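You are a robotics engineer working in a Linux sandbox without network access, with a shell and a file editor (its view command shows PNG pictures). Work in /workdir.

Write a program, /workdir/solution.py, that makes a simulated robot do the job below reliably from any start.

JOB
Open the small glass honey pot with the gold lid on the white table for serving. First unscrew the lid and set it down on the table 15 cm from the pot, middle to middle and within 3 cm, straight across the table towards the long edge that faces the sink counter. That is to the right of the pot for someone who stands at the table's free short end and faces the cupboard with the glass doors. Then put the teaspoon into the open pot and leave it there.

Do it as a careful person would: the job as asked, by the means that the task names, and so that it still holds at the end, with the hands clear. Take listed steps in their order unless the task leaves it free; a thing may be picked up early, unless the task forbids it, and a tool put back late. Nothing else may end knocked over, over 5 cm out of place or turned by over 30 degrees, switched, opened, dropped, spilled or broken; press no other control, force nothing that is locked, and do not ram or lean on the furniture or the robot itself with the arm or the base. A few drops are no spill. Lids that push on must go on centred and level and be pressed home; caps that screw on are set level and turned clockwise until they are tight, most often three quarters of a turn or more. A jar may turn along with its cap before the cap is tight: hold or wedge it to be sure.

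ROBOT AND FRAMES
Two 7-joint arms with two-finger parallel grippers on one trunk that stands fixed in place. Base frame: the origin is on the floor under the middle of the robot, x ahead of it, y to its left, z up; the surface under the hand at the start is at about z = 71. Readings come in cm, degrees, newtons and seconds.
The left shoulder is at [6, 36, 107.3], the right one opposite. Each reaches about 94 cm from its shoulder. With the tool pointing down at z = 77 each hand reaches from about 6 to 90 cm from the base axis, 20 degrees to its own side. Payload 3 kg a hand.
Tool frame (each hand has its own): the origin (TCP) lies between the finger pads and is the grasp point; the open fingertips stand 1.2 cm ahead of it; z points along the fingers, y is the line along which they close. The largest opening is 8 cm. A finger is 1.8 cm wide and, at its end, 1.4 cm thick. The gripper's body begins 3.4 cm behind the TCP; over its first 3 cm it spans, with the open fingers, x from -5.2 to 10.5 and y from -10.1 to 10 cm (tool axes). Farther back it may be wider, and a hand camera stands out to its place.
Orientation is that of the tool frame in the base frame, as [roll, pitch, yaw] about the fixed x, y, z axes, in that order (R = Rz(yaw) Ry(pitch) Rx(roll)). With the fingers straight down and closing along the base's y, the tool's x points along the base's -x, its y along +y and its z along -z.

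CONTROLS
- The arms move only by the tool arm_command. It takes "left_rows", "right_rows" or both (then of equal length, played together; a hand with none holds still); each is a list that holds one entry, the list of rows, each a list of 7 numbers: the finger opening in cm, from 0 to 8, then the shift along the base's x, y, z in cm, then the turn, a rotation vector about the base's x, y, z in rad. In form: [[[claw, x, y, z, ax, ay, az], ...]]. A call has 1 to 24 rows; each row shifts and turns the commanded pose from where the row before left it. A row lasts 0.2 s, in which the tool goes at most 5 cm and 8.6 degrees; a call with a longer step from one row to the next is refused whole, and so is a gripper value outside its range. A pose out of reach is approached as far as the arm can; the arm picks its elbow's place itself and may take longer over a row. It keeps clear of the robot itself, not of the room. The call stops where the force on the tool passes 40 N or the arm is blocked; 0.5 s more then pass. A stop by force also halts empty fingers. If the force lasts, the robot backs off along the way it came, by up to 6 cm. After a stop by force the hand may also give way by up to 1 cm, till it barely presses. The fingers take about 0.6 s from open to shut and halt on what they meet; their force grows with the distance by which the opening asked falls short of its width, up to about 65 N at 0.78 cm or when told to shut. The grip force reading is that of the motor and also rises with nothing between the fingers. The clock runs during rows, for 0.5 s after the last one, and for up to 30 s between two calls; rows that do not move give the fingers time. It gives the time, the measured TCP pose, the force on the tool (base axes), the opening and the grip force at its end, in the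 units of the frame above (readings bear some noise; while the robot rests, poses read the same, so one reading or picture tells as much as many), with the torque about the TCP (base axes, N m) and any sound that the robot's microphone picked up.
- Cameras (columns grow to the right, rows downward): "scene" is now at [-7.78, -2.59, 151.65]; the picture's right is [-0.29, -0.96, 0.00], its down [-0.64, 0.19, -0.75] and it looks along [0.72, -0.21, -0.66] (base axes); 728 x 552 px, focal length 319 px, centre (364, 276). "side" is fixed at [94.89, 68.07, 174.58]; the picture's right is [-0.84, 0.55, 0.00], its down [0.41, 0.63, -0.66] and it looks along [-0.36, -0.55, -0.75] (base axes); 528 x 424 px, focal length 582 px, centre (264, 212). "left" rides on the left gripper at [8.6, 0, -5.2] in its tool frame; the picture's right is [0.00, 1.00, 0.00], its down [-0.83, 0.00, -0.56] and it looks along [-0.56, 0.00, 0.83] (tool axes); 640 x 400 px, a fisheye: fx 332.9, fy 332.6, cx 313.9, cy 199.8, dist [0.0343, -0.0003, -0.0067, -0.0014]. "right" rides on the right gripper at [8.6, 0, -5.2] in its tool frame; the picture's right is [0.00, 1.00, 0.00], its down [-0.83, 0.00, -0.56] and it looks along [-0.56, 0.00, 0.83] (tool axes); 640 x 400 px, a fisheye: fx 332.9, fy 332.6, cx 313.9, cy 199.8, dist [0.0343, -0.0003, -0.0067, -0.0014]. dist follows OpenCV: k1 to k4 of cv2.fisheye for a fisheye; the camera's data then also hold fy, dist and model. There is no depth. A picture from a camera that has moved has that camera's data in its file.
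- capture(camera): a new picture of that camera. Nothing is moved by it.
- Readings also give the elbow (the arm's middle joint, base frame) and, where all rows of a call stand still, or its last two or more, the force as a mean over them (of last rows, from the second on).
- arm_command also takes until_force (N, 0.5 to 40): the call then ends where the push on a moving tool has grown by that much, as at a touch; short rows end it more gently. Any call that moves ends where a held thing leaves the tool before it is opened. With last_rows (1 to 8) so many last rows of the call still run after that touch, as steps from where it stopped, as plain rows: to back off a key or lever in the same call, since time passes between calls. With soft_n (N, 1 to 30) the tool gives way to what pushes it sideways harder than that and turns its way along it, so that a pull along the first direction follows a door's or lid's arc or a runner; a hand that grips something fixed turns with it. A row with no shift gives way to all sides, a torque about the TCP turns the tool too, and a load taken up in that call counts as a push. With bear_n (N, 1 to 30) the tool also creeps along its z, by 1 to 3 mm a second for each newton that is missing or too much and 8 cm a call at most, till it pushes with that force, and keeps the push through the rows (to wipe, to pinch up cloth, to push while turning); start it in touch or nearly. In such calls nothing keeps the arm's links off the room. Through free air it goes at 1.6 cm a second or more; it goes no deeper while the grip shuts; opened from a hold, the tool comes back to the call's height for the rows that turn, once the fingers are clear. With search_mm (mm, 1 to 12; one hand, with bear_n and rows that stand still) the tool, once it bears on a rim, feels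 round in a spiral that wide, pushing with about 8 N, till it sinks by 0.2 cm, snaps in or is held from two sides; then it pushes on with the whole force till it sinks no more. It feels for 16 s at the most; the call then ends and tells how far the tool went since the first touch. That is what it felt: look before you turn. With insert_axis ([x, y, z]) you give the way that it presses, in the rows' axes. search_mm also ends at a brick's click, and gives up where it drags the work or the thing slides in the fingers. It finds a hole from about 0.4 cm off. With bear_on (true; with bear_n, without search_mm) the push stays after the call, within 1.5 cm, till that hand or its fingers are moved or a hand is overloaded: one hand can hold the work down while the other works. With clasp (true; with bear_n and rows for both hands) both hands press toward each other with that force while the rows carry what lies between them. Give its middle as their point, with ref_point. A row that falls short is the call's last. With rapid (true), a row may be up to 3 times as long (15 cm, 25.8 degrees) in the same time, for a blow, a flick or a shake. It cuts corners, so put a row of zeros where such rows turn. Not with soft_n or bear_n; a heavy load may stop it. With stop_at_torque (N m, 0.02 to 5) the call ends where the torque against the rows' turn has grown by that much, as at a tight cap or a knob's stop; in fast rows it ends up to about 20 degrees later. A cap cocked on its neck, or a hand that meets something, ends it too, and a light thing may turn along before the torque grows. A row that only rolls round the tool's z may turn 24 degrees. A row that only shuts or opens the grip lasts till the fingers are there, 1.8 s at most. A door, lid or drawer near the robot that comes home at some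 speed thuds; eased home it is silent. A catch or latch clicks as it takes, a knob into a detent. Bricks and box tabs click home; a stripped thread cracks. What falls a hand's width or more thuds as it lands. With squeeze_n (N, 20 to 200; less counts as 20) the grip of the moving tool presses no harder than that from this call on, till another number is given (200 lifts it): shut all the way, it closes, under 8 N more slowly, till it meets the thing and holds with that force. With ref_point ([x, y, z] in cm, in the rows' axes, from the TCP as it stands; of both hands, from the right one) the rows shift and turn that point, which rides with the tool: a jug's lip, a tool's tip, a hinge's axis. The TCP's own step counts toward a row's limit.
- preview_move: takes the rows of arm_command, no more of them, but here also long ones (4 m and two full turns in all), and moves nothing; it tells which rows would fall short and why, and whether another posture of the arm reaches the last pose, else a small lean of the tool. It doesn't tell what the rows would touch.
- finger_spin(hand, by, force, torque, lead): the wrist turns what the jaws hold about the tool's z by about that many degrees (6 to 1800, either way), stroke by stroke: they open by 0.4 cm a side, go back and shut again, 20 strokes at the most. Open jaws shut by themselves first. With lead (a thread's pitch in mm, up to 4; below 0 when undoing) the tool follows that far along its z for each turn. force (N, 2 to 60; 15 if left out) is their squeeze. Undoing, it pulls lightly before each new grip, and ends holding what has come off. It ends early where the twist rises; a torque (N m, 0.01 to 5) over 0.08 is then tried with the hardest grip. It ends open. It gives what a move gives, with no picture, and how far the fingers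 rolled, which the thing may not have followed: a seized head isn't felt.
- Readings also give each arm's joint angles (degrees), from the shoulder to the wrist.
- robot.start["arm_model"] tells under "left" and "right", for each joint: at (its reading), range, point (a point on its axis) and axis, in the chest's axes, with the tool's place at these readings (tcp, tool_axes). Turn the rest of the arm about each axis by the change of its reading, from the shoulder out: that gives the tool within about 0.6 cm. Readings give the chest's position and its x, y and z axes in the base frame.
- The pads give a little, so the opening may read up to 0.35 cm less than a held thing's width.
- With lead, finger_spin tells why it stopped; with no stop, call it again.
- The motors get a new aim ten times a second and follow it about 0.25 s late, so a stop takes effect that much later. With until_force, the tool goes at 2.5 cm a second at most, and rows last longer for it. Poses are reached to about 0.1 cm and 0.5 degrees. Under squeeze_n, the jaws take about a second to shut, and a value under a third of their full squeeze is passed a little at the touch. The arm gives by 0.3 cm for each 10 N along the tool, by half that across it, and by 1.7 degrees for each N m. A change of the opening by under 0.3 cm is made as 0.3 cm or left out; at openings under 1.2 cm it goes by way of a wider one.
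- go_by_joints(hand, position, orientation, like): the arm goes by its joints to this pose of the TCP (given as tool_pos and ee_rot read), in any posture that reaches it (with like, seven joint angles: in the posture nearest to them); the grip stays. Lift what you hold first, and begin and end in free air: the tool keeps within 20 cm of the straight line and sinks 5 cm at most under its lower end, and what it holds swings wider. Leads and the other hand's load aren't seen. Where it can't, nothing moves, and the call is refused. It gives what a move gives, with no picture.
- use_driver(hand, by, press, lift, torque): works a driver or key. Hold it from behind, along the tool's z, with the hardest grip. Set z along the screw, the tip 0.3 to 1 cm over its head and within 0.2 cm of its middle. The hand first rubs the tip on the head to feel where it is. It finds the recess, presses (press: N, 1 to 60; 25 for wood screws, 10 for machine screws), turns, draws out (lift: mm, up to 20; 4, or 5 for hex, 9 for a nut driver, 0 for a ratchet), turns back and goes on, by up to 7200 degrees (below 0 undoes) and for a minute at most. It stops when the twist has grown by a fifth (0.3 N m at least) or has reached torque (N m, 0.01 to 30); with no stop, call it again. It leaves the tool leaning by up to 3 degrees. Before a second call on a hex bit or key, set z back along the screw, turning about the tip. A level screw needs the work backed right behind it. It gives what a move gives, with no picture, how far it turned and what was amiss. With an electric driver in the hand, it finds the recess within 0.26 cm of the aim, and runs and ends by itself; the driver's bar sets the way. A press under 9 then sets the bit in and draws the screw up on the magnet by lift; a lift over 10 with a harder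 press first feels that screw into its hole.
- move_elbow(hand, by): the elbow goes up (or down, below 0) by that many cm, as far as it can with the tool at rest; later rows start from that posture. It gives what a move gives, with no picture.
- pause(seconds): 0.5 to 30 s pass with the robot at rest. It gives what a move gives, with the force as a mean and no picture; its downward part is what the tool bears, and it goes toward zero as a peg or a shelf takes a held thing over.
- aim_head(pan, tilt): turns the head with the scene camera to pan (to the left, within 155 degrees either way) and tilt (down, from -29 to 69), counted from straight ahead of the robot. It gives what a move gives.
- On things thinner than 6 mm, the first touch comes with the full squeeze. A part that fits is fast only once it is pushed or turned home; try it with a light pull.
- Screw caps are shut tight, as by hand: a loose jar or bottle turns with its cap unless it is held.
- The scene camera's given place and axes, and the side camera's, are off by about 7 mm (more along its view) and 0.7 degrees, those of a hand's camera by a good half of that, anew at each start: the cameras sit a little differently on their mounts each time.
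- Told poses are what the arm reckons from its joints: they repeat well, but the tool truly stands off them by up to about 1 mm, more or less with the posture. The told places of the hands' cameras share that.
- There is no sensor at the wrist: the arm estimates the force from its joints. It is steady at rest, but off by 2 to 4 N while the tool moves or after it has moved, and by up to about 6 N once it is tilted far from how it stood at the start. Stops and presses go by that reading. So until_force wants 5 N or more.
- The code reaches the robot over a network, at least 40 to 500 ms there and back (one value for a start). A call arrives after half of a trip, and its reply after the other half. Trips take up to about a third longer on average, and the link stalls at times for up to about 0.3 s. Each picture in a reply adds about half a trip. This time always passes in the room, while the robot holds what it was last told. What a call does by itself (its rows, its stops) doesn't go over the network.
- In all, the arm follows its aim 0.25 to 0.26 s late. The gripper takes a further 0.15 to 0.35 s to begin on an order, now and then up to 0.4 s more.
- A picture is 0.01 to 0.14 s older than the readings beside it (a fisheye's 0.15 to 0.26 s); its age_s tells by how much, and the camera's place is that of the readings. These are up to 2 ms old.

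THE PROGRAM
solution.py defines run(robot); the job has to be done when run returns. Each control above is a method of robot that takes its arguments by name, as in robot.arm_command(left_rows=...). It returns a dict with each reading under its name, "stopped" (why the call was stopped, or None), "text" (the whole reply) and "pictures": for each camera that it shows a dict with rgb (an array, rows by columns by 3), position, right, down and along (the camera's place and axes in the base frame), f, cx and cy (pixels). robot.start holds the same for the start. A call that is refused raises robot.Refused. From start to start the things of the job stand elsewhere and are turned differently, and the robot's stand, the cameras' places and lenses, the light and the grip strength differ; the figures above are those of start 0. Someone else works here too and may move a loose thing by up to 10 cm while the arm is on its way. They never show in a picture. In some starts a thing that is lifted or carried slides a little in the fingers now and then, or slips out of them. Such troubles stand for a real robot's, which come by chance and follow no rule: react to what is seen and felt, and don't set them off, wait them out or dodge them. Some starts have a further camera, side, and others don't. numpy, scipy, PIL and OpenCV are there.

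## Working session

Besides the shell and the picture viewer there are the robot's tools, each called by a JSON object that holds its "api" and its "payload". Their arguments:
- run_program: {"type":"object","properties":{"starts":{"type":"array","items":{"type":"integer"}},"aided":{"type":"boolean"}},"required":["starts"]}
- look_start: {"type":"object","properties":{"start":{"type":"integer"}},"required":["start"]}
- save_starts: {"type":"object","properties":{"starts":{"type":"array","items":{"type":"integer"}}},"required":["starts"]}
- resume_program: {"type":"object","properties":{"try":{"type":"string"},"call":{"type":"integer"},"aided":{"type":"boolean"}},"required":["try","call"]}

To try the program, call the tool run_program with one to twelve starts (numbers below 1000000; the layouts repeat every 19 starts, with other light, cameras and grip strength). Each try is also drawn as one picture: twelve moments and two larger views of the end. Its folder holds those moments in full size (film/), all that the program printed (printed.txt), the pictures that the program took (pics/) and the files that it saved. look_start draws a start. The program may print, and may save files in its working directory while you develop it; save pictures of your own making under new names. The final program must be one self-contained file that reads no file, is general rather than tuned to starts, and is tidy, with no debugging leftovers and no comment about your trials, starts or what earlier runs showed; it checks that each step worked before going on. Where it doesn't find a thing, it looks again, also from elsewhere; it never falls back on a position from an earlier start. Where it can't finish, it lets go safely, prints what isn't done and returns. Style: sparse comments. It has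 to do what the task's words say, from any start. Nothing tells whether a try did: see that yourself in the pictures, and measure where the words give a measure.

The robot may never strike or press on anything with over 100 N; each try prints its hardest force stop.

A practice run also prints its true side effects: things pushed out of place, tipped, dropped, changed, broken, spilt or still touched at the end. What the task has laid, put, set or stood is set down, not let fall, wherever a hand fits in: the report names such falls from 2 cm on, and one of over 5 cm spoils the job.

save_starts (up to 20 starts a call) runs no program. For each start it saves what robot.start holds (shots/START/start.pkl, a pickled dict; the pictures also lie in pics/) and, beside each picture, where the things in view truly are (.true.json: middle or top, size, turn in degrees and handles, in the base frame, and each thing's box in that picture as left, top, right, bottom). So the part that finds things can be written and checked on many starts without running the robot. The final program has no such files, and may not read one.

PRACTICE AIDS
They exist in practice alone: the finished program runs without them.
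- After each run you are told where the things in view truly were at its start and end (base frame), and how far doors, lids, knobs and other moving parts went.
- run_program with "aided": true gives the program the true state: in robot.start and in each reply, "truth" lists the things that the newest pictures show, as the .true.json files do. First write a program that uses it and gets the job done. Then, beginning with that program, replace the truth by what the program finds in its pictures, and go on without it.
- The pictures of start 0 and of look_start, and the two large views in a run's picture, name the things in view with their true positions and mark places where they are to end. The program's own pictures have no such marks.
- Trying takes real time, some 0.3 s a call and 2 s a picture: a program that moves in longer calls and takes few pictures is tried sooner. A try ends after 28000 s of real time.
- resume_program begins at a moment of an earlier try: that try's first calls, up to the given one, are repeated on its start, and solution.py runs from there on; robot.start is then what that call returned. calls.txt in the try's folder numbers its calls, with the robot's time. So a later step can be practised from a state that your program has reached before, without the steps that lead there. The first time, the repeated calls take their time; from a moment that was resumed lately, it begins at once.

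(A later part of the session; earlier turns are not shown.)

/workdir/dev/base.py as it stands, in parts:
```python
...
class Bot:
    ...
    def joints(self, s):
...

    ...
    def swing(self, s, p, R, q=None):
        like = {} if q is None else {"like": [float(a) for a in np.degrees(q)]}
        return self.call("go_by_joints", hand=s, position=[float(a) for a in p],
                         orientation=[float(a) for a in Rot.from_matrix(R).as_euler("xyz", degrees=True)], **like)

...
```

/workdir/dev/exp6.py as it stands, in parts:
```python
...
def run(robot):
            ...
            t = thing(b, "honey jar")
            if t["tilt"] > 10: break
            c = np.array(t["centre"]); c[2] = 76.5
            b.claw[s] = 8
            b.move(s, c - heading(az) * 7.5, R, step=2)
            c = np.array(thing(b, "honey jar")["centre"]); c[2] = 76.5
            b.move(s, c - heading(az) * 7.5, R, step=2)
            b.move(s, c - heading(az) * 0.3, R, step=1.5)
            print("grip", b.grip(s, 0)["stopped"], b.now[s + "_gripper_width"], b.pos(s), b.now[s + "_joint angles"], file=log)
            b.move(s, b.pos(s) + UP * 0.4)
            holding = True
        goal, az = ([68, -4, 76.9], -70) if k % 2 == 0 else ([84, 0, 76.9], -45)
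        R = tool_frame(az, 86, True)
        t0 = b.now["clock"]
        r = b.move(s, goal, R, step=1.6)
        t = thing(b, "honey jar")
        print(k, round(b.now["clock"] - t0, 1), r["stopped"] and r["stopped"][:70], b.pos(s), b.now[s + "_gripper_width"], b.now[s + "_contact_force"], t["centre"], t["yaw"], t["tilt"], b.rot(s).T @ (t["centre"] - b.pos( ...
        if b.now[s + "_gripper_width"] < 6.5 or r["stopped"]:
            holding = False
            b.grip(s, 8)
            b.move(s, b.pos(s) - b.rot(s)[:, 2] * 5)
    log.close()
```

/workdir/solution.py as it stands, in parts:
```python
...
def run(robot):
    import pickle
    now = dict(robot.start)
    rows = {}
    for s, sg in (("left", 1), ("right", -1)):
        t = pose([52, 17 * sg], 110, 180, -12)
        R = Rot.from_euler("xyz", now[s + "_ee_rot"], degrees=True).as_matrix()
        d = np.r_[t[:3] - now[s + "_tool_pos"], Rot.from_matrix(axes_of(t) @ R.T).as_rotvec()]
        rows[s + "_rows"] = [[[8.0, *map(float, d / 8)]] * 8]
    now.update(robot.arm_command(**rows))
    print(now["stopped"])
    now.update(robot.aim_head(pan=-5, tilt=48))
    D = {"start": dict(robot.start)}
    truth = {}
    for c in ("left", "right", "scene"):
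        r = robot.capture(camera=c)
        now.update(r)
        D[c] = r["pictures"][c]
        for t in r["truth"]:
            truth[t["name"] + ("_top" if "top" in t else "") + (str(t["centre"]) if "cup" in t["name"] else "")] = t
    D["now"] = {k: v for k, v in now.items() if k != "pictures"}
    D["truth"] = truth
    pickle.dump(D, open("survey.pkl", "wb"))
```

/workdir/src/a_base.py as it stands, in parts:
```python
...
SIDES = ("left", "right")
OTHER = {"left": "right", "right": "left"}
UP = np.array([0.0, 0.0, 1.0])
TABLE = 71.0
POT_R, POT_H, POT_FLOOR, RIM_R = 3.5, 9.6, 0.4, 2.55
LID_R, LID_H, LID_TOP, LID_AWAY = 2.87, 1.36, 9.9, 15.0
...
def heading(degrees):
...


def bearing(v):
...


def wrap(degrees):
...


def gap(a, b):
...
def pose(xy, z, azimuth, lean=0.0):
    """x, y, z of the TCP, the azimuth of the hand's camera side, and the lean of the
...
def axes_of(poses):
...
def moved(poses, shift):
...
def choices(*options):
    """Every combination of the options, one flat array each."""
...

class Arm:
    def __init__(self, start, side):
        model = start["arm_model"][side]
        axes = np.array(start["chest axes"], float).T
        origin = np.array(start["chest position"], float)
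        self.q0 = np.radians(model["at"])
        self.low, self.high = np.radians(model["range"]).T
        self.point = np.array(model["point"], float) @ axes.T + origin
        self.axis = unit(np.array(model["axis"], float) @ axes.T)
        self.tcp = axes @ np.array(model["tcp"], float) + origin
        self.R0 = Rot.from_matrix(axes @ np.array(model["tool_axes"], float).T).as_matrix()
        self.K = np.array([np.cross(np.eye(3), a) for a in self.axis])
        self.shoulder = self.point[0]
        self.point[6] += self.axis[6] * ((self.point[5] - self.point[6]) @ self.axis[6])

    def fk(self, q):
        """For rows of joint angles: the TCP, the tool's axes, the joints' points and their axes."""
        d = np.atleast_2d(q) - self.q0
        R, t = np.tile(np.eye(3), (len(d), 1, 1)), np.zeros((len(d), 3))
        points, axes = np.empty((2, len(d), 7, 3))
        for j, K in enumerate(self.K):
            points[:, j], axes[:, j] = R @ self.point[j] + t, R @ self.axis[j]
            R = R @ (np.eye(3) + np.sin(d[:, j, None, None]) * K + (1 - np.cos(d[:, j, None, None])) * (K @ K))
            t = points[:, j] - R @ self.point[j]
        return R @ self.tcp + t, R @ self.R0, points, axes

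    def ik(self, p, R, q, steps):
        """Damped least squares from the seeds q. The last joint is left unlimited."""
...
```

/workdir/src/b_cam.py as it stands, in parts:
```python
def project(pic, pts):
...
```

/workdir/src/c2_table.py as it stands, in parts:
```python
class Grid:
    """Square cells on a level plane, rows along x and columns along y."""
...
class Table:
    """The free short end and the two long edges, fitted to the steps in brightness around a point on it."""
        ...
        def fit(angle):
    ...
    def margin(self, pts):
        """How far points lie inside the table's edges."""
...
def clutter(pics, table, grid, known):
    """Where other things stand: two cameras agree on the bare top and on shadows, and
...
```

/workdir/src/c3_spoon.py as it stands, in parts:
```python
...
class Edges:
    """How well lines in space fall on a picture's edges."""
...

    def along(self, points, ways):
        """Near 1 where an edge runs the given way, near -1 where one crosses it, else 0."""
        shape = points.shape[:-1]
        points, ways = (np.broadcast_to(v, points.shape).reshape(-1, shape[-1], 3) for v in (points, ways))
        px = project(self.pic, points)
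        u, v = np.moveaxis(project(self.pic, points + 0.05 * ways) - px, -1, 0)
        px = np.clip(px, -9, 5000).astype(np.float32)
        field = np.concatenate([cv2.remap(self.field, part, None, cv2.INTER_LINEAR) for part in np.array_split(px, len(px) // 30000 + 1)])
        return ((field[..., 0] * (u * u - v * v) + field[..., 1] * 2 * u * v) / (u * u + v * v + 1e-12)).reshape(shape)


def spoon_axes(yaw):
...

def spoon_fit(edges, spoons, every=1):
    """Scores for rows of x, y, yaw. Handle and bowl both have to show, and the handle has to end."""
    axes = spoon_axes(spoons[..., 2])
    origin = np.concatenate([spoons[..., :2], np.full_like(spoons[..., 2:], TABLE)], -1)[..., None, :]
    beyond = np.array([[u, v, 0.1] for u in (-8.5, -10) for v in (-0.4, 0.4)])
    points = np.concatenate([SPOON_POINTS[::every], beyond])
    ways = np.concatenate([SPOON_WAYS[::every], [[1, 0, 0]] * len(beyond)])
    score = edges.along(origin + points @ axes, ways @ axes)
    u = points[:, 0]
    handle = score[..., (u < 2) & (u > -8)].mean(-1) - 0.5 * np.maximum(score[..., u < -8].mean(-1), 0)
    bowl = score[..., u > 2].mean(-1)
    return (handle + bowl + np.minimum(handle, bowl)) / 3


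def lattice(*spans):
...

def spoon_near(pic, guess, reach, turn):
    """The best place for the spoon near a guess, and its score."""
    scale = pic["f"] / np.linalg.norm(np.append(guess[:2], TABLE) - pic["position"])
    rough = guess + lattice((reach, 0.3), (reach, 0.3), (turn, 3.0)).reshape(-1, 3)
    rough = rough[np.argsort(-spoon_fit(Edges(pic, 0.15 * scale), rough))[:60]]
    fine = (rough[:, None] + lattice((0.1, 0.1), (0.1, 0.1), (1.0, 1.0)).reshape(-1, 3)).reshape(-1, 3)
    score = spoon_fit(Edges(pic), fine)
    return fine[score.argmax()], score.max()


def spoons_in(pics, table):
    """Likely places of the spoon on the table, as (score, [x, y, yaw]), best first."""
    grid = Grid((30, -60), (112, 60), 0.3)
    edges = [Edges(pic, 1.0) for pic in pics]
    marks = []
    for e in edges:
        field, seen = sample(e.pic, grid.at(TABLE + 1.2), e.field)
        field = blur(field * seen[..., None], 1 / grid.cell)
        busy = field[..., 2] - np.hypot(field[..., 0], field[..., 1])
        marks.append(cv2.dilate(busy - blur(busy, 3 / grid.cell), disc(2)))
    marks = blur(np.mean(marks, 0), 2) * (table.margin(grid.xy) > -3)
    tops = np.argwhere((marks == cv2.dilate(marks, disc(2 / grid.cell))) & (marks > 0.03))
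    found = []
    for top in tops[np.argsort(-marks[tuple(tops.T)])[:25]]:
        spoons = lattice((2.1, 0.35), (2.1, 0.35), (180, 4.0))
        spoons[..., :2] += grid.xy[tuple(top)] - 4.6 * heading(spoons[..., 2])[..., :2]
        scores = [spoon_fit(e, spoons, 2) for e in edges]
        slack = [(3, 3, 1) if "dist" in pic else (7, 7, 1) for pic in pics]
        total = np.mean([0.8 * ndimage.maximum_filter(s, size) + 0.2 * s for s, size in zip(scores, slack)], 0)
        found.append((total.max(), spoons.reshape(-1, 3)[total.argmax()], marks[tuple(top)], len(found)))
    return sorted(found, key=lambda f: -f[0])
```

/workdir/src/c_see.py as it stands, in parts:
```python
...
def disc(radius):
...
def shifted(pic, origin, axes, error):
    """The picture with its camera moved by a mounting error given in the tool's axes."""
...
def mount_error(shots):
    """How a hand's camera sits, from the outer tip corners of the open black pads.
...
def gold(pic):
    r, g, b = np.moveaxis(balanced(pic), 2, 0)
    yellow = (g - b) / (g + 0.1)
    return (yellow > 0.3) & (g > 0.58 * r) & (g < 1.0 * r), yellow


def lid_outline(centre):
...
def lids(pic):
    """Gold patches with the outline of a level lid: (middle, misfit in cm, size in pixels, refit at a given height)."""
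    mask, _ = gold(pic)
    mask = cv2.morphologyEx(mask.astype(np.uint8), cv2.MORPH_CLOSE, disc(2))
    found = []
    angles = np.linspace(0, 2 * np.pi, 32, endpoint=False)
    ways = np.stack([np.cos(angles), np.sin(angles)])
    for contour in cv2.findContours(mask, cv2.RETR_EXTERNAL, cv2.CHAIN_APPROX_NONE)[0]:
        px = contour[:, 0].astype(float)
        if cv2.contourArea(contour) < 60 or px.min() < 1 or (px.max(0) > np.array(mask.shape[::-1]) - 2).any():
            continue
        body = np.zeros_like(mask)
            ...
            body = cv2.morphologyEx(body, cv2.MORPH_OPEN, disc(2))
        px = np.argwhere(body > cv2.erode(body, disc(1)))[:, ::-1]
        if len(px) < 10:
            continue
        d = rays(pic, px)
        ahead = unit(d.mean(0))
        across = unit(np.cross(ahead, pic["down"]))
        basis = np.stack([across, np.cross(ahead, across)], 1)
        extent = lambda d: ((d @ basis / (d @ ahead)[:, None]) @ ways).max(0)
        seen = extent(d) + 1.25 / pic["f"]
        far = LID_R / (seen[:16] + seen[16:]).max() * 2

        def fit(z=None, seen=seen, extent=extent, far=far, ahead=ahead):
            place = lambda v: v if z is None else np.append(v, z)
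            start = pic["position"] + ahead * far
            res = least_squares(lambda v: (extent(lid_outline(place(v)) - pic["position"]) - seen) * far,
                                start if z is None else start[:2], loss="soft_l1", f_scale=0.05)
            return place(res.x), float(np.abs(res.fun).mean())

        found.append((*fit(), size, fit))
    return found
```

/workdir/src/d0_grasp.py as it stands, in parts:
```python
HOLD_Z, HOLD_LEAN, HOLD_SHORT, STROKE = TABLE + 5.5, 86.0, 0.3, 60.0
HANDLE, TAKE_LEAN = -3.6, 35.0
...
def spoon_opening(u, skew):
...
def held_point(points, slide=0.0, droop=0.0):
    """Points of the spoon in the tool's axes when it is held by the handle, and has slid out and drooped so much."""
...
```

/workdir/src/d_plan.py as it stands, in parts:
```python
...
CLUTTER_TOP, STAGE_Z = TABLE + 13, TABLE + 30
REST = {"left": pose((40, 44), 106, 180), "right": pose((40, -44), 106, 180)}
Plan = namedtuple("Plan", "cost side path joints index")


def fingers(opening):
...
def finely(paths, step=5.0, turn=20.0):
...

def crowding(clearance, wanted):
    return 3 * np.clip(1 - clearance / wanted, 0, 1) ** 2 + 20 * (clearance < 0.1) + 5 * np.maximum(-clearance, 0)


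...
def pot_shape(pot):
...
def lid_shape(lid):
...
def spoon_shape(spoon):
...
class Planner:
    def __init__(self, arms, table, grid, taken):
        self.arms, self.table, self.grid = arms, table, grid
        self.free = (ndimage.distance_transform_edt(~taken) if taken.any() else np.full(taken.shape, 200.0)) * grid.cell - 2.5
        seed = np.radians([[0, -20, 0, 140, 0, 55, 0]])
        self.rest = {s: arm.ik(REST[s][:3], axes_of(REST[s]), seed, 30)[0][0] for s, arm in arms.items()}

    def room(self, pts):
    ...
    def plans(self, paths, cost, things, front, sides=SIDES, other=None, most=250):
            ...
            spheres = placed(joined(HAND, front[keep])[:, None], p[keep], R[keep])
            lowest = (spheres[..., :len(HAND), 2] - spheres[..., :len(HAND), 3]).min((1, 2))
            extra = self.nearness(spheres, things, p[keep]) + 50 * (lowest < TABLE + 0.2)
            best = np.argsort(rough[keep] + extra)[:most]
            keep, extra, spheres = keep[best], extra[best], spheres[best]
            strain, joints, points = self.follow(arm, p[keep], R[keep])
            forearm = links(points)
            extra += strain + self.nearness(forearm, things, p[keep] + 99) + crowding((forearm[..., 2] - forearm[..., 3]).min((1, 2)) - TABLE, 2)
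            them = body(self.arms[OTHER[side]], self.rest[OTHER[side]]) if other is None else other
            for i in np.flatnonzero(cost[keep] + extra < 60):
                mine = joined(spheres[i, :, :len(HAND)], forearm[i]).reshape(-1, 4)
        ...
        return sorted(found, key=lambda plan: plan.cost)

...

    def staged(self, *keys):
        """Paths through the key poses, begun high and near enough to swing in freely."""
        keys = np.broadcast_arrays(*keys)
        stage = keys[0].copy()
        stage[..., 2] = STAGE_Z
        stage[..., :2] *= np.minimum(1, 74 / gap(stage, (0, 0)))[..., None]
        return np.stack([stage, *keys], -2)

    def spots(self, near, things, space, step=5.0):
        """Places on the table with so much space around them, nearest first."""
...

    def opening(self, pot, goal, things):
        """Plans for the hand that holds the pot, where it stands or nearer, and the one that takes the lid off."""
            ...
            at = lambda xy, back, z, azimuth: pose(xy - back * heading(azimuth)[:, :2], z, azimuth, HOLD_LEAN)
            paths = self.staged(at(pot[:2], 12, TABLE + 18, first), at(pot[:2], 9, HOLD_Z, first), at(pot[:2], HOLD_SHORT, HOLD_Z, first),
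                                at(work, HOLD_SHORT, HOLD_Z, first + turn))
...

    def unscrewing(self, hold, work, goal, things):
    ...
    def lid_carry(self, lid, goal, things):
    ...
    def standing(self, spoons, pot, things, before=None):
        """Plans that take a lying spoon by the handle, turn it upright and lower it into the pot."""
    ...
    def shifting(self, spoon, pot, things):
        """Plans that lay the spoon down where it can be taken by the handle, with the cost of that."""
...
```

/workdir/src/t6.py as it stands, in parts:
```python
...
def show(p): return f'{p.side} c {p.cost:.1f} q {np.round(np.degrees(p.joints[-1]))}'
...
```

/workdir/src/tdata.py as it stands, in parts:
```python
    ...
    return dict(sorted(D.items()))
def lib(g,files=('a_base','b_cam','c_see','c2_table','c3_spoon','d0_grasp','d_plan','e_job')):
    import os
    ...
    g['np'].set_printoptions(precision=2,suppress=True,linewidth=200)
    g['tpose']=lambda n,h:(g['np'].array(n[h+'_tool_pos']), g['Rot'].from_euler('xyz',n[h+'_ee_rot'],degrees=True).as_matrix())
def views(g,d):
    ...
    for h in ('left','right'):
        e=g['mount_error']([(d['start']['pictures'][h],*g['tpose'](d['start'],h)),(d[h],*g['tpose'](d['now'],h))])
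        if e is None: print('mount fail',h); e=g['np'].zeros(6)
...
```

```bash
cd /workdir/src; cat > e_bot.py <<'E'


SURVEY = {"left": pose((48, 17), 112, 180, -6), "right": pose((48, -17), 112, 180, -6)}


class Hitch(Exception):
    """A step did not go as planned."""


class Bot:
    """Moves the hands through poses and takes pictures with their mounting errors removed."""

    def __init__(self, robot):
        self.robot, self.now = robot, dict(robot.start)
        self.arms = {side: Arm(robot.start, side) for side in SIDES}
        self.claw = {side: min(8.0, float(self.read(side, "gripper_width"))) for side in SIDES}
        self.aim = dict(REST)
        self.shots = {side: [(robot.start["pictures"][side], *self.frame(side))] for side in SIDES}
        self.mount = {side: np.zeros(6) for side in SIDES}
        self.trail = {side: [] for side in SIDES}
        self.busy = set(SIDES)

    def call(self, name, **args):
        reply = getattr(self.robot, name)(**args)
        self.now.update(reply)
        return reply

    def read(self, side, name):
        return np.array(self.now[f"{side}_{name}"], float)

    def frame(self, side):
        return self.read(side, "tool_pos"), Rot.from_euler("xyz", self.read(side, "ee_rot"), degrees=True).as_matrix()

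    def place(self, side):
        p, R = self.frame(side)
        azimuth = self.aim[side][3] + wrap(bearing(R[:, 1]) + 90 - self.aim[side][3])
        return pose(p, p[2], azimuth, math.degrees(math.atan2(R[2, 0], -R[2, 2])))

    def picture(self, side):
        pic = self.call("capture", camera=side)["pictures"][side]
        if self.claw[side] == 8 and len(self.shots[side]) < 4:
            self.shots[side].append((pic, *self.frame(side)))
            error = mount_error(self.shots[side])
            self.mount[side] = self.mount[side] if error is None else error
        return shifted(pic, *self.frame(side), self.mount[side])

    def rows(self, side, keys, step, turn, braced=False):
        way = finely(np.array([self.aim[side] if braced else self.place(side), *keys]), step, turn)
        R = axes_of(way)
        R[0] = R[0] if braced else self.frame(side)[1]
        turns = Rot.from_matrix(R[1:] @ R[:-1].transpose(0, 2, 1)).as_rotvec()
        return np.column_stack([np.full(len(turns), self.claw[side]), np.diff(way[:, :3], axis=0), turns]).tolist()

    def play(self, side, rows, **options):
        for i in range(0, len(rows), 24):
            stopped = self.call("arm_command", **{side + "_rows": [rows[i:i + 24]]}, **options)["stopped"]
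            if stopped:
                return stopped

    def go(self, side, *keys, step=3.0, turn=7.0, braced=False, **options):
        """braced: the hand is under load, so the rows start from its last aim, not from where it is."""
        stopped = self.play(side, self.rows(side, keys, step, turn, braced), **options)
        self.aim[side] = keys[-1]
        miss = np.abs(self.place(side) - keys[-1])
        if stopped or (miss > [1, 1, 1, 6, 6]).any():
            raise Hitch(stopped or f"the {side} hand fell short")

    def carry(self, side, *keys, **options):
        """Like go, for a hand that holds something; it keeps the way back."""
        for key in keys:
            self.go(side, key, **options)
            self.trail[side].append(key)
            if self.read(side, "gripper_width") < 0.12:
                raise Hitch(f"the {side} hand has lost its hold")

    def land(self, side, key, slack=0.3):
        """Lowers the hand until it touches at about this pose; tells how far above the pose it stopped."""
        self.go(side, moved(key, UP * (slack + 1)), step=2.0)
        for _ in range(3):
            self.play(side, self.rows(side, [moved(key, -UP * 0.6)], 0.12, 2.0), until_force=6)
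            self.aim[side] = self.place(side)
            if self.aim[side][2] < key[2] + slack:
                break
        return self.aim[side][2] - key[2]

    def grip(self, side, opening):
        if opening != self.claw[side]:
            self.claw[side] = float(opening)
            self.play(side, [[self.claw[side], 0, 0, 0, 0, 0, 0]])
        self.aim[side] = self.place(side)
        self.trail[side] = [] if opening else [self.aim[side]]
        return self.read(side, "gripper_width")

    def swing(self, side, key, joints):
        angles = Rot.from_matrix(axes_of(key)).as_euler("xyz", degrees=True)
        try:
            stopped = self.call("go_by_joints", hand=side, position=key[:3].tolist(), orientation=angles.tolist(),
                                like=np.degrees(joints).tolist())["stopped"]
        except self.robot.Refused:
            return False
        self.aim[side] = key
        self.busy.add(side)
        return not stopped

    def can_follow(self, side, keys):
        rows = self.rows(side, keys, 15.0, 30.0)[:24]
        return "every row is in reach" in self.robot.preview_move(**{side + "_rows": [rows]})["text"]

    def let_go(self, side):
        self.grip(side, min(8.0, self.read(side, "gripper_width") + 1.8))

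    def put_back(self, side):
        """Takes what the hand holds back along its way to where it was gripped."""
        trail = self.trail[side]
        if self.read(side, "gripper_width") > 0.12 and len(trail) > 1:
            self.go(side, *trail[:0:-1], step=2.0)
            self.play(side, self.rows(side, trail[:1], 0.4, 4.0), until_force=8)
        self.let_go(side)

    def withdraw(self, side):
        """Backs the hand away from whatever it stands at, and raises it."""
        here = self.place(side)
        if here[2] < STAGE_Z - 3:
            back = -axes_of(here)[:, 2]
            away = moved(here, back * 9 if here[4] > 70 else back * 2 if here[4] < -30 else UP * 2)
            self.play(side, self.rows(side, [away], 1.5, 7.0) )
            self.play(side, self.rows(side, [pose(away, TABLE + 18, *away[3:]) if away[2] < TABLE + 18 else away, staging(away)], 4.0, 7.0))
E
cat > f_job.py <<'E'


LID_LEVELS = TABLE + LID_TOP - LID_H / 2, TABLE + LID_H / 2
SPOON_SURE = 0.45


class Job:
    def __init__(self, robot):
        self.bot = Bot(robot)
        self.table = self.planner = self.pot = self.lid = self.spoon = None
        self.capped, self.served = True, False
        self.tried, self.ruled_out = [], []

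    def goal(self):
        return self.pot + LID_AWAY * self.table.right[:2]

    def things(self, pot=True, lid=True, spoon=True):
        return ((pot_shape(self.pot) if pot else []) + (lid_shape(self.lid) if lid and not self.capped else [])
                + (spoon_shape(self.spoon) if spoon and self.spoon is not None else []))

    def undone(self):
        steps = (("unscrewing the lid", not self.capped), ("setting the lid beside the pot", not self.capped and gap(self.lid, self.goal()) < 2.5),
                 ("putting the teaspoon into the pot", self.served))
        return [name for name, done in steps if not done]

    # Getting about

    def begin(self, plans):
        """Brings a hand to the start of the best plan that it can follow; plans like earlier ones come later."""
        def cost(plan):
            alike = [old for old in self.tried if old.side == plan.side and old.path.shape == plan.path.shape
                     and (np.abs(wrap(old.path - plan.path)) < [3, 3, 3, 20, 10]).all()]
            return plan.cost + 3 * len(alike)

        plans = [plan for plan in plans if plan.cost < 20]
        for _ in range(min(8, len(plans))):
            plan = min(plans, key=cost)
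            self.tried.append(plan)
            if not self.bot.trail[OTHER[plan.side]]:
                self.rest(OTHER[plan.side])
            self.bot.withdraw(plan.side)
            if self.bot.swing(plan.side, plan.path[0], plan.joints[0]) and self.bot.can_follow(plan.side, plan.path[1:]):
                return plan
        raise Hitch("no safe way to get there")

    def rest(self, side):
        if side in self.bot.busy:
            self.bot.withdraw(side)
            if self.bot.swing(side, REST[side], self.bot.arms[side].rest):
                self.bot.busy.discard(side)

    def let_go(self):
        """Sets down what the hands still hold, the upper hand first."""
        for side in sorted(SIDES, key=lambda side: self.bot.place(side)[4]):
            if self.bot.trail[side]:
                try:
                    self.bot.put_back(side)
                except Hitch:
                    self.bot.put_back(side)
                self.rest(side)

    # Looking

    def overview(self):
        pics = []
        for side in SIDES:
            self.bot.withdraw(side)
        for side in SIDES:
            self.rest(OTHER[side]) if self.bot.place(OTHER[side])[1] * SURVEY[side][1] > -8 * 17 else None
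            self.bot.swing(side, SURVEY[side], self.bot.arms[side].rest)
            self.bot.grip(side, 8)
        self.bot.call("aim_head", pan=-5, tilt=48)
        return [self.bot.picture(side) for side in SIDES] + [self.bot.call("capture", camera="scene")["pictures"]["scene"]]

    def look(self, point, z=TABLE):
        plan = self.begin(self.planner.looking(point, z, self.things()))
        self.bot.grip(plan.side, 8)
        self.bot.go(plan.side, plan.path[1], step=4.0)
        return self.bot.picture(plan.side)

    def lid_in(self, pics):
        """The middle of the best lid in the pictures, on the pot or on the table; None if there is none."""
        fits = [(*fit(z), "dist" in pic) for pic in pics for fit in lids(pic) for z in LID_LEVELS]
        fits = [(misfit + 0.1 * (not close), middle) for middle, misfit, close in fits
                if misfit < 0.17 and (self.table is None or self.table.margin(middle) > 0)]
        return min(fits, key=lambda fit: fit[0])[1] if fits else None

    def sweep(self):
        xy = Grid((48, -36), (95, 45), 18.0).xy.reshape(-1, 2)
        return sorted(xy[self.table.margin(xy) > -4], key=lambda point: gap(point, self.pot))

    def survey(self):
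        pics = self.overview()
        lid = self.lid_in(pics)
        if lid is None:
            raise Hitch("no lid in view")
        self.pot = self.lid = lid[:2]
        self.table = Table(pics, lid)
        spoons = spoons_in(pics, self.table, (70, 0), 45)
        grid = Grid((20, -70), (140, 60), 0.5)
        self.planner = Planner(self.bot.arms, self.table, grid, np.zeros(grid.xy.shape[:2], bool))
        self.find_spoon([spoon for _, spoon in spoons[:3]])
        self.planner = Planner(self.bot.arms, self.table, grid, clutter(pics[:2], self.table, grid, self.things()))

    def spoon_hints(self, first):
        yield from first
        yield from (spoon for _, spoon in spoons_in(self.overview(), self.table, (70, 0), 45)[:3])
        yield from self.sweep()

    def find_spoon(self, hints):
        self.spoon = None
        for hint in self.spoon_hints(hints):
            try:
                pic = self.look(hint[:2])
            except Hitch:
                continue
            found = [spoon_near(pic, spoon, 0.6, 6) for _, spoon in spoons_in([pic], self.table, hint, 18)[:4]]
            found = [(spoon, score) for spoon, score in found if score > SPOON_SURE
                     and not any(gap(spoon, old) < 1 and abs(wrap(spoon[2] - old[2])) < 10 for old in self.ruled_out)]
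            if found:
                self.spoon = max(found, key=lambda f: f[1])[0]
                return
        raise Hitch("the teaspoon is nowhere to be seen")

    def find_lid(self, pic):
        lid = self.lid_in([pic])
        for point in [self.lid, None, *self.sweep()]:
            if lid is not None:
                return lid
            if point is None:
                point = self.lid_in(self.overview())
            if point is not None:
                lid = self.lid_in([self.look(point[:2])])
        raise Hitch("the lid is nowhere to be seen")

    def find_pot(self, pic):
        for _ in range(4):
            pot, score = pot_near(pic, self.pot, 11)
            if score > POT_SURE:
                return pot, pic
            pic = self.look(self.pot, TABLE + 6)
        raise Hitch("the open pot is nowhere to be seen")

    def review(self):
        """Looks at how things stand."""
        pic = self.look(self.pot if self.capped or gap(self.lid, self.pot) > 20 else (2 * self.pot + self.lid) / 3, TABLE + 6)
        lid = self.find_lid(pic)
        self.lid, self.capped = lid[:2], lid[2] > TABLE + 5
        if self.capped:
            self.pot = self.lid
        else:
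            self.pot, pic = self.find_pot(pic)
            self.served = spoon_in_pot(pic, self.pot) > STANDING_SURE

    # Working

    def sight_lid(self, side, expected):
        """How far the lid is from where a hand on its way to it expects it."""
        lid = self.lid_in([self.bot.picture(side)])
        if lid is None or gap(lid, expected) > 1.5 or (lid[2] > TABLE + 5) != self.capped:
            raise Hitch("the lid is not where it was")
        return np.append(lid[:2] - expected[:2], 0)

    def open_pot(self):
        bot, things = self.bot, self.things(pot=False)
        hold = self.begin([hold._replace(cost=cost) for cost, hold, _ in self.planner.opening(self.pot, self.goal(), things)])
        side, (_, high, low, grip, work) = hold.side, hold.path
        bot.grip(side, 8)
        shift = np.zeros(3)
        for key in (high, low, low + (grip - low) / 3):
            bot.go(side, moved(key, shift), step=2.5)
            shift = self.sight_lid(side, self.pot)
        bot.go(side, moved(grip, shift), step=1.5, until_force=12)
        if abs(bot.grip(side, 0) - 2 * POT_R) > 0.5:
            raise Hitch("the pot is not in the jaws")
        self.pot = self.lid = self.pot + shift[:2]
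        if gap(work, grip) > 1 or work[3] != grip[3]:
            bot.carry(side, moved(bot.aim[side], UP * 0.4), moved(work, UP * 0.4), step=2.0)
            bot.go(side, work, step=0.2)
        here = bot.place(side)
        under = here[:2] + HOLD_SHORT * heading(here[3])[:2]
        hold = hold._replace(path=np.array([*hold.path[:3], moved(grip, shift), here]), joints=[np.radians(bot.read(side, "joint angles"))])
        top = self.begin(self.planner.unscrewing(hold, under, self.goal(), things))
        self.unscrew(top, under)
        self.set_lid(top.side, *top.path[4:])

    def unscrew(self, plan, under):
        bot, side = self.bot, plan.side
        bot.grip(side, 7.6)
        bot.go(side, plan.path[1])
        shift = self.sight_lid(side, under) / 2
        first, last = moved(plan.path[2:4], shift)
        bot.go(side, moved(first, UP * 2))
        bot.go(side, first, step=1.0, until_force=12)
        for stroke in range(12):
            if abs(bot.grip(side, 0) - 2 * LID_R) > 0.5:
                raise Hitch("the lid is not in the jaws")
            last = moved(last, UP * 0.04)
            bot.go(side, last, turn=5.0, braced=True)
            bot.trail[side] = [last]
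            before = bot.read(OTHER[side], "contact_force")[2] - bot.read(side, "contact_force")[2]
            bot.go(side, moved(last, UP * 0.6), step=0.2, braced=True)
            pull = bot.read(OTHER[side], "contact_force")[2] - bot.read(side, "contact_force")[2] - before
            print(f"stroke {stroke} pull {pull:.1f}")
            if pull < 8:
                return bot.carry(side, moved(last, UP * 2), step=0.5, until_force=12)
            bot.go(side, last, step=0.3, braced=True)
            bot.grip(side, 7.6)
            bot.go(side, pose(first, last[2], *first[3:]), turn=8.0)
        raise Hitch("the lid does not come off")

    def set_lid(self, side, *keys):
        self.bot.carry(side, *keys[:-1])
        if self.bot.land(side, keys[-1], 0.5) > 1.5:
            raise Hitch("something lies under the lid")
        self.bot.let_go(side)
        self.lid, self.capped = keys[-1][:2], False
        self.rest(side)

    def move_lid(self):
        plan = self.begin(self.planner.lid_carry(self.lid, self.goal(), self.things(lid=False)))
        bot, side = self.bot, plan.side
        bot.grip(side, 8)
        bot.go(side, plan.path[1])
        take, lift = moved(plan.path[2:4], self.sight_lid(side, self.lid))
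        bot.go(side, moved(take, UP * 2.5))
        bot.go(side, take, step=0.5, until_force=8)
        if abs(bot.grip(side, 0) - 2 * LID_R) > 0.5:
            raise Hitch("the lid is not in the jaws")
        self.set_lid(side, lift, *plan.path[4:])

    def take_spoon(self, plan, opening):
        """Follows the plan down to the lying spoon, looking on the way, and lifts it."""
        bot, side, take = self.bot, plan.side, plan.path[2]
        bot.grip(side, opening)
        for height in (9, 3):
            bot.go(side, moved(take, UP * height))
            spoon, score = spoon_near(bot.picture(side), self.spoon, 1.2, 9, whole=False)
            if score < SPOON_SURE:
                self.ruled_out.append(self.spoon)
                raise Hitch("the teaspoon is not where it lay")
            turn = spoon[2] - self.spoon[2]
            xy = spoon[:2] + (take - np.append(self.spoon, [0, 0]))[:2] @ spoon_axes(turn)[:2, :2]
            take, self.spoon = pose(xy, take[2], take[3] + turn, take[4]), spoon
        if bot.land(side, take) > 0.3:
            raise Hitch("something lies under the fingers")
        if bot.grip(side, 0) < 0.25:
            raise Hitch("the teaspoon is not in the jaws")
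        self.ruled_out = []
        bot.carry(side, pose(take, plan.path[3, 2], *take[3:]), step=1.5)

    def move_spoon(self):
        self.find_spoon([] if self.spoon is None else [self.spoon])
        things = self.things(spoon=False)
        plans = self.planner.standing(self.spoon[None], self.pot, things)
        if not plans or plans[0].cost > 5:
            plans += self.planner.shifting(self.spoon, self.pot, things)
        plan = self.begin(plans)
        if isinstance(plan.index, tuple):
            self.take_spoon(plan, spoon_opening(*plan.index))
            self.bot.carry(plan.side, *plan.path[4:6])
            self.bot.land(plan.side, plan.path[6])
            self.bot.let_go(plan.side)
            self.spoon = np.append(plan.path[6, :2], 0)
        else:
            self.take_spoon(plan, spoon_opening(HANDLE, wrap(plan.path[2, 3] - self.spoon[2])))
            self.bot.carry(plan.side, *plan.path[4:6])
            self.insert(plan.side)

    def insert(self, side):
        """Lowers the upright spoon into the pot in steps, checking how it sits in the fingers."""
        bot = self.bot
        for before, after in ((POT_H + 2, POT_H - 2.5), (POT_H - 2.5, POT_FLOOR + 0.5)):
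            pic = bot.picture(side)
            (slide, droop), score = spoon_held(pic, *bot.frame(side))
            if score < HELD_SURE:
                raise Hitch("the teaspoon is not in the hand as it should be")
            if before < POT_H:
                pot, score = pot_near(pic, self.pot, 1.5)
                if score < POT_SURE:
                    raise Hitch("the teaspoon is not in the pot's mouth")
            upright = pose(self.pot, 0, bot.aim[side][3], TAKE_LEAN + droop - 90)
            at = lambda height: moved(upright, UP * (TABLE + height + 2) - axes_of(upright) @ held_point([5, 0, 0.9], slide, droop))
            bot.carry(side, at(before), step=1.5)
            bot.carry(side, at(after), step=0.5, until_force=8)
        bot.grip(side, 2.0)
        self.spoon = None

    def work(self):
        for _ in range(16):
            try:
                if self.planner is None:
                    self.survey()
                self.review()
                if self.capped:
                    self.open_pot()
                elif gap(self.lid, self.goal()) > 1.2:
                    self.move_lid()
                elif not self.served:
                    self.move_spoon()
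                else:
                    return
            except Hitch as hitch:
                print(f"Looking again: {hitch}")
            self.let_go()


def run(robot):
    job = Job(robot)
    try:
        job.work()
    finally:
        job.let_go()
        for side in SIDES:
            job.rest(side)
    print("Not done: " + ", ".join(job.undone()) if job.undone() else "Done.")
E
python - <<'E'
import re
def sub(f,a,b):
    s=open(f).read(); assert s.count(a)==1,(f,a,s.count(a)); open(f,'w').write(s.replace(a,b))
sub('c_see.py','''    """Gold patches with the outline of a level lid: (middle, misfit in cm, size in pixels, refit at a given height)."""
    mask, _ = gold(pic)
    mask = cv2.morphologyEx(mask.astype(np.uint8), cv2.MORPH_CLOSE, disc(2))''','''    """For each gold patch, a function that fits a level lid at a given height to it: its middle and the misfit in cm."""
    mask = cv2.morphologyEx(gold(pic).astype(np.uint8), cv2.MORPH_CLOSE, disc(2))''')
sub('c_see.py','''    yellow = (g - b) / (g + 0.1)
    return (yellow > 0.3) & (g > 0.58 * r) & (g < 1.0 * r), yellow''','''    return (g - b > 0.3 * (g + 0.1)) & (g > 0.58 * r) & (g < r)''')
sub('c_see.py','''        def fit(z=None, seen=seen, extent=extent, far=far, ahead=ahead):
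            place = lambda v: v if z is None else np.append(v, z)
            start = pic["position"] + ahead * far
            res = least_squares(lambda v: (extent(lid_outline(place(v)) - pic["position"]) - seen) * far,
                                start if z is None else start[:2], loss="soft_l1", f_scale=0.05)
            return place(res.x), float(np.abs(res.fun).mean())

        found.append((*fit(), size, fit))''','''        def fit(z, seen=seen, extent=extent, far=far, ahead=ahead):
            res = least_squares(lambda v: (extent(lid_outline(np.append(v, z)) - pic["position"]) - seen) * far,
                                (pic["position"] + ahead * far)[:2], loss="soft_l1", f_scale=0.05)
            return np.append(res.x, z), float(np.abs(res.fun).mean())

        found.append(fit)''')
sub('c_see.py','''        extent = lambda d: ((d @ basis''','''        extent = lambda d, basis=basis, ahead=ahead: ((d @ basis''')
sub('c3_spoon.py','def spoons_in(pics, table):','def spoons_in(pics, table, around, reach):')
sub('c3_spoon.py','grid = Grid((30, -60), (112, 60), 0.3)','grid = Grid(np.array(around[:2]) - reach, np.array(around[:2]) + reach, 0.3)')
sub('c3_spoon.py',', marks[tuple(top)], len(found)))','))')
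sub('c3_spoon.py','def spoon_fit(edges, spoons, every=1):','def spoon_fit(edges, spoons, every=1, whole=True):')
sub('c3_spoon.py','''    u = points[:, 0]
''','''    u = points[:, 0]
    if not whole:
        seen = edges.in_view(origin + points @ axes) & (u > -8)
        return (score * seen).sum(-1) / np.maximum(seen.sum(-1), len(points) / 3)
''')
sub('c3_spoon.py','''    def along(self, points, ways):''','''    def in_view(self, points):
        px = project(self.pic, points)
        return ((px > 3) & (px < np.array(self.field.shape[1::-1]) - 4)).all(-1)

    def along(self, points, ways):''')
sub('c3_spoon.py','def spoon_near(pic, guess, reach, turn):','def spoon_near(pic, guess, reach, turn, whole=True):')
sub('c3_spoon.py','0.15 * scale), rough))','0.15 * scale), rough, whole=whole))')
sub('c3_spoon.py','spoon_fit(Edges(pic), fine)','spoon_fit(Edges(pic), fine, whole=whole)')
sub('d_plan.py','''        seed = np.radians([[0, -20, 0, 140, 0, 55, 0]])
        self.rest = {s: arm.ik(REST[s][:3], axes_of(REST[s]), seed, 30)[0][0] for s, arm in arms.items()}
''','')
sub('d_plan.py','self.rest[OTHER[side]]','self.arms[OTHER[side]].rest')
sub('d_plan.py','''REST = {"left": pose((40, 44), 106, 180), "right": pose((40, -44), 106, 180)}
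''','')
sub('a_base.py','''class Arm:''','''REST = {"left": pose((40, 44), 106, 180), "right": pose((40, -44), 106, 180)}


class Arm:''')
sub('a_base.py','''self.axis[6])

    def fk''','''self.axis[6])
        self.rest = self.ik(REST[side][:3], axes_of(REST[side]), np.radians([[0, -20, 0, 140, 0, 55, 0]]), 30)[0][0]

    def fk''')
sub('d_plan.py','''    def staged(self, *keys):
        """Paths through the key poses, begun high and near enough to swing in freely."""
        keys = np.broadcast_arrays(*keys)
        stage = keys[0].copy()
        stage[..., 2] = STAGE_Z
        stage[..., :2] *= np.minimum(1, 74 / gap(stage, (0, 0)))[..., None]
        return np.stack([stage, *keys], -2)

''','')
sub('d_plan.py','''def crowding(''','''def staging(poses):
    """Poses above the given ones that are high and near enough to swing to and from."""
    return pose(poses[..., :2] * np.minimum(1, 74 / gap(poses, (0, 0)))[..., None], STAGE_Z, poses[..., 3], poses[..., 4])


def staged(*keys):
    keys = np.broadcast_arrays(*keys)
    return np.stack([staging(keys[0]), *keys], -2)


def crowding(''')
s=open('d_plan.py').read().replace('self.staged(','staged('); open('d_plan.py','w').write(s)
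sub('d_plan.py','''    def opening(self''','''    def looking(self, point, z, things):
        """Plans that bring a hand's camera nearly over a point."""
        azimuth, back = choices(np.arange(0, 360, 30.0), [5, 12, 20])
        view = pose(point + back[:, None] * heading(azimuth)[:, :2], z + 27, azimuth, 26 - np.degrees(np.arctan2(back, 27)))
        view = moved(view, -axes_of(view) @ [8.6, 0, -5.2])
        return self.plans(staged(view), back / 8 + np.abs(azimuth - 180) / 200, things, fingers(8))

    def opening(self''')
E
cat > x_dev.py <<'E'


import pickle, time
np.set_printoptions(precision=2, suppress=True, linewidth=220)
LOG = open("log.txt", "w")
DATA = []
TRUTH = {}
def log(*a):
    print(*a, file=LOG); LOG.flush()
_print = print
def print(*a, **k):
    if "file" not in k: _print("PRINT", *a, file=LOG)
    _print(*a, **k) if "file" in k or not str(a[0]).startswith("stroke") else None
def true(name):
    t = TRUTH.get(name)
    return None if t is None else np.array([*t["centre"], t["yaw"], t["tilt"]])
N = [0]
_call = Bot.call
def call(self, name, **args):
    r = _call(self, name, **args); N[0] += 1
    for t in r.get("truth", []):
        if "centre" in t: TRUTH[t["name"]] = t
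    side = args.get("hand") or ("left" if "left_rows" in args else "right" if "right_rows" in args else args.get("camera"))
    msg = f"{N[0]} {self.now['clock']:.0f}s {name[:5]} {side}"
    if side in SIDES and name != "capture":
        rows = args.get(side + "_rows")
        msg += f" n{len(rows[0]) if rows else ''} {self.place(side)} w {self.read(side, 'gripper_width')} F {self.read(side, 'contact_force')} q {np.round(self.read(side, 'joint angles'))}"
    if r.get("stopped"): msg += " STOP " + r["stopped"][:110]
    for k in r:
        if "sound" in k or "hear" in k: msg += f" SOUND {r[k]}"
    log("   ", msg)
    return r
Bot.call = call
_can = Bot.can_follow
def can(self, side, keys):
    N[0] += 1
    rows = self.rows(side, keys, 15.0, 30.0)[:24]
    text = self.robot.preview_move(**{side + "_rows": [rows]})["text"]
    if "every row is in reach" not in text: log("    PREVIEW", text[:400])
    return "every row is in reach" in text
Bot.can_follow = can
_pic = Bot.picture
def picture(self, side):
    import sys
    pic = _pic(self, side)
    names = [sys._getframe(k).f_code.co_name for k in range(1, 6)]
    pic["n"] = N[0]
    DATA.append(dict(n=N[0], tag=[n for n in names if n not in ("wrapper", "<listcomp>")][:2], side=side, pic=pic, frame=self.frame(side), claw=self.claw[side],
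                     truth={k: true(k) for k in ("honey jar", "lid", "teaspoon")}))
    return pic
Bot.picture = picture
def traced(owner, name, show=lambda r: r):
    f = getattr(owner, name) if not isinstance(owner, dict) else owner[name]
    def wrapper(*a, **k):
        t = time.process_time()
        r = f(*a, **k)
        log(f"{name} ({time.process_time() - t:.1f}s) ->", show(r))
        return r
    owner.__setitem__(name, wrapper) if isinstance(owner, dict) else setattr(owner, name, wrapper)
if OVERRIDE:
    POT_SURE = STANDING_SURE = HELD_SURE = 0.5
    def pot_near(pic, guess, reach):
        t = true("honey jar"); return t[:2], float(gap(t, guess) < reach)
    def spoon_in_pot(pic, pot):
        t = true("teaspoon"); return float(gap(t, pot) < 3 and t[2] > 74)
    def spoon_held(pic, p, R):
        c = R.T @ (true("teaspoon")[:3] - p)
        g = lattice((3, 0.05), (50, 0.5)).reshape(-1, 2)
        d = np.linalg.norm(held_point([0, 0, 0.68], g[:, 0], g[:, 1]) - c, axis=1)
        return g[d.argmin()], float(d.min() < 1)
G = globals()
traced(G, "pot_near", lambda r: (r, true("honey jar")))
traced(G, "spoon_in_pot", lambda r: (r, true("teaspoon")))
traced(G, "spoon_held")
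traced(G, "spoon_near", lambda r: (r, true("teaspoon")))
traced(G, "spoons_in", lambda r: [(round(float(s), 2), v) for s, v in r[:3]])
traced(Job, "lid_in", lambda r: (r, true("lid")))
traced(Job, "begin", lambda r: f"{r.side} cost {r.cost:.1f} {r.index} {np.round(r.path[1:], 1).tolist()}")
for n in ("opening", "unscrewing", "lid_carry", "shifting"):
    if n != "unscrewing": traced(Planner, n, lambda r: [round(float(p[0]), 1) for p in r[:3]])
_run = run
def run(robot):
    try:
        _run(robot)
    finally:
        log("END", {k: true(k) for k in ("honey jar", "lid", "teaspoon")})
        pickle.dump(DATA, open("data.pkl", "wb"))
E
cat > build.sh <<'E'
#!/bin/bash
cd /workdir/src
cat a_base.py b_cam.py c_see.py c2_table.py c3_spoon.py d0_grasp.py $(ls d1_pot.py 2>/dev/null) d_plan.py e_bot.py f_job.py > ../solution.py
if [ "$1" = aided ]; then echo "OVERRIDE = True" >> ../solution.py; cat x_dev.py >> ../solution.py; fi
if [ "$1" = dev ]; then echo "OVERRIDE = False" >> ../solution.py; cat x_dev.py >> ../solution.py; fi
python -m py_compile ../solution.py
E
chmod +x build.sh; sed -i "s/'d0_grasp','d_plan','e_job'/'d0_grasp','d1_pot','d_plan','e_bot','f_job'/" tdata.py; ./build.sh aided; df -h /workdir | tail -1
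```

```text
/dev/vda        252G  2.1G   80G   3% /
```

{"api": "run_program", "payload": {"starts": [0], "aided": true}}

```text
start 0: the program ran to its end; ended at 227 s after 119 calls; force stops 0; side effects: none; picture: runs/012_start0/film.png
truly, at the start (base frame, cm): honey jar middle [60.2, 8.1, 75.8], turned -135.0 degrees; lid middle [60.2, 8.1, 80.2], turned -135.0 degrees; work table top [119.2, -39.2, 71.0], turned -135.0 degrees; teaspoon middle [77.6, 2.8, 71.7], turned 83.0 degrees; honey jar top [60.2, 8.1, 71.4], turned -135.0 degrees; plastic cup middle [82.0, -31.0, 76.0], turned -135.0 degrees; plastic cup middle [87.6, -22.5, 76.0], turned -95.0 degrees
truly, at the end (base frame, cm): honey jar middle [60.3, 8.0, 75.8], turned -134.0 degrees; lid middle [49.7, -2.6, 71.7], turned 167.0 degrees; work table top [119.2, -39.2, 71.0], turned -135.0 degrees; teaspoon middle [59.1, 9.0, 78.2], turned -40.0 degrees; honey jar top [60.3, 8.0, 71.4], turned -134.0 degrees
Done.
```

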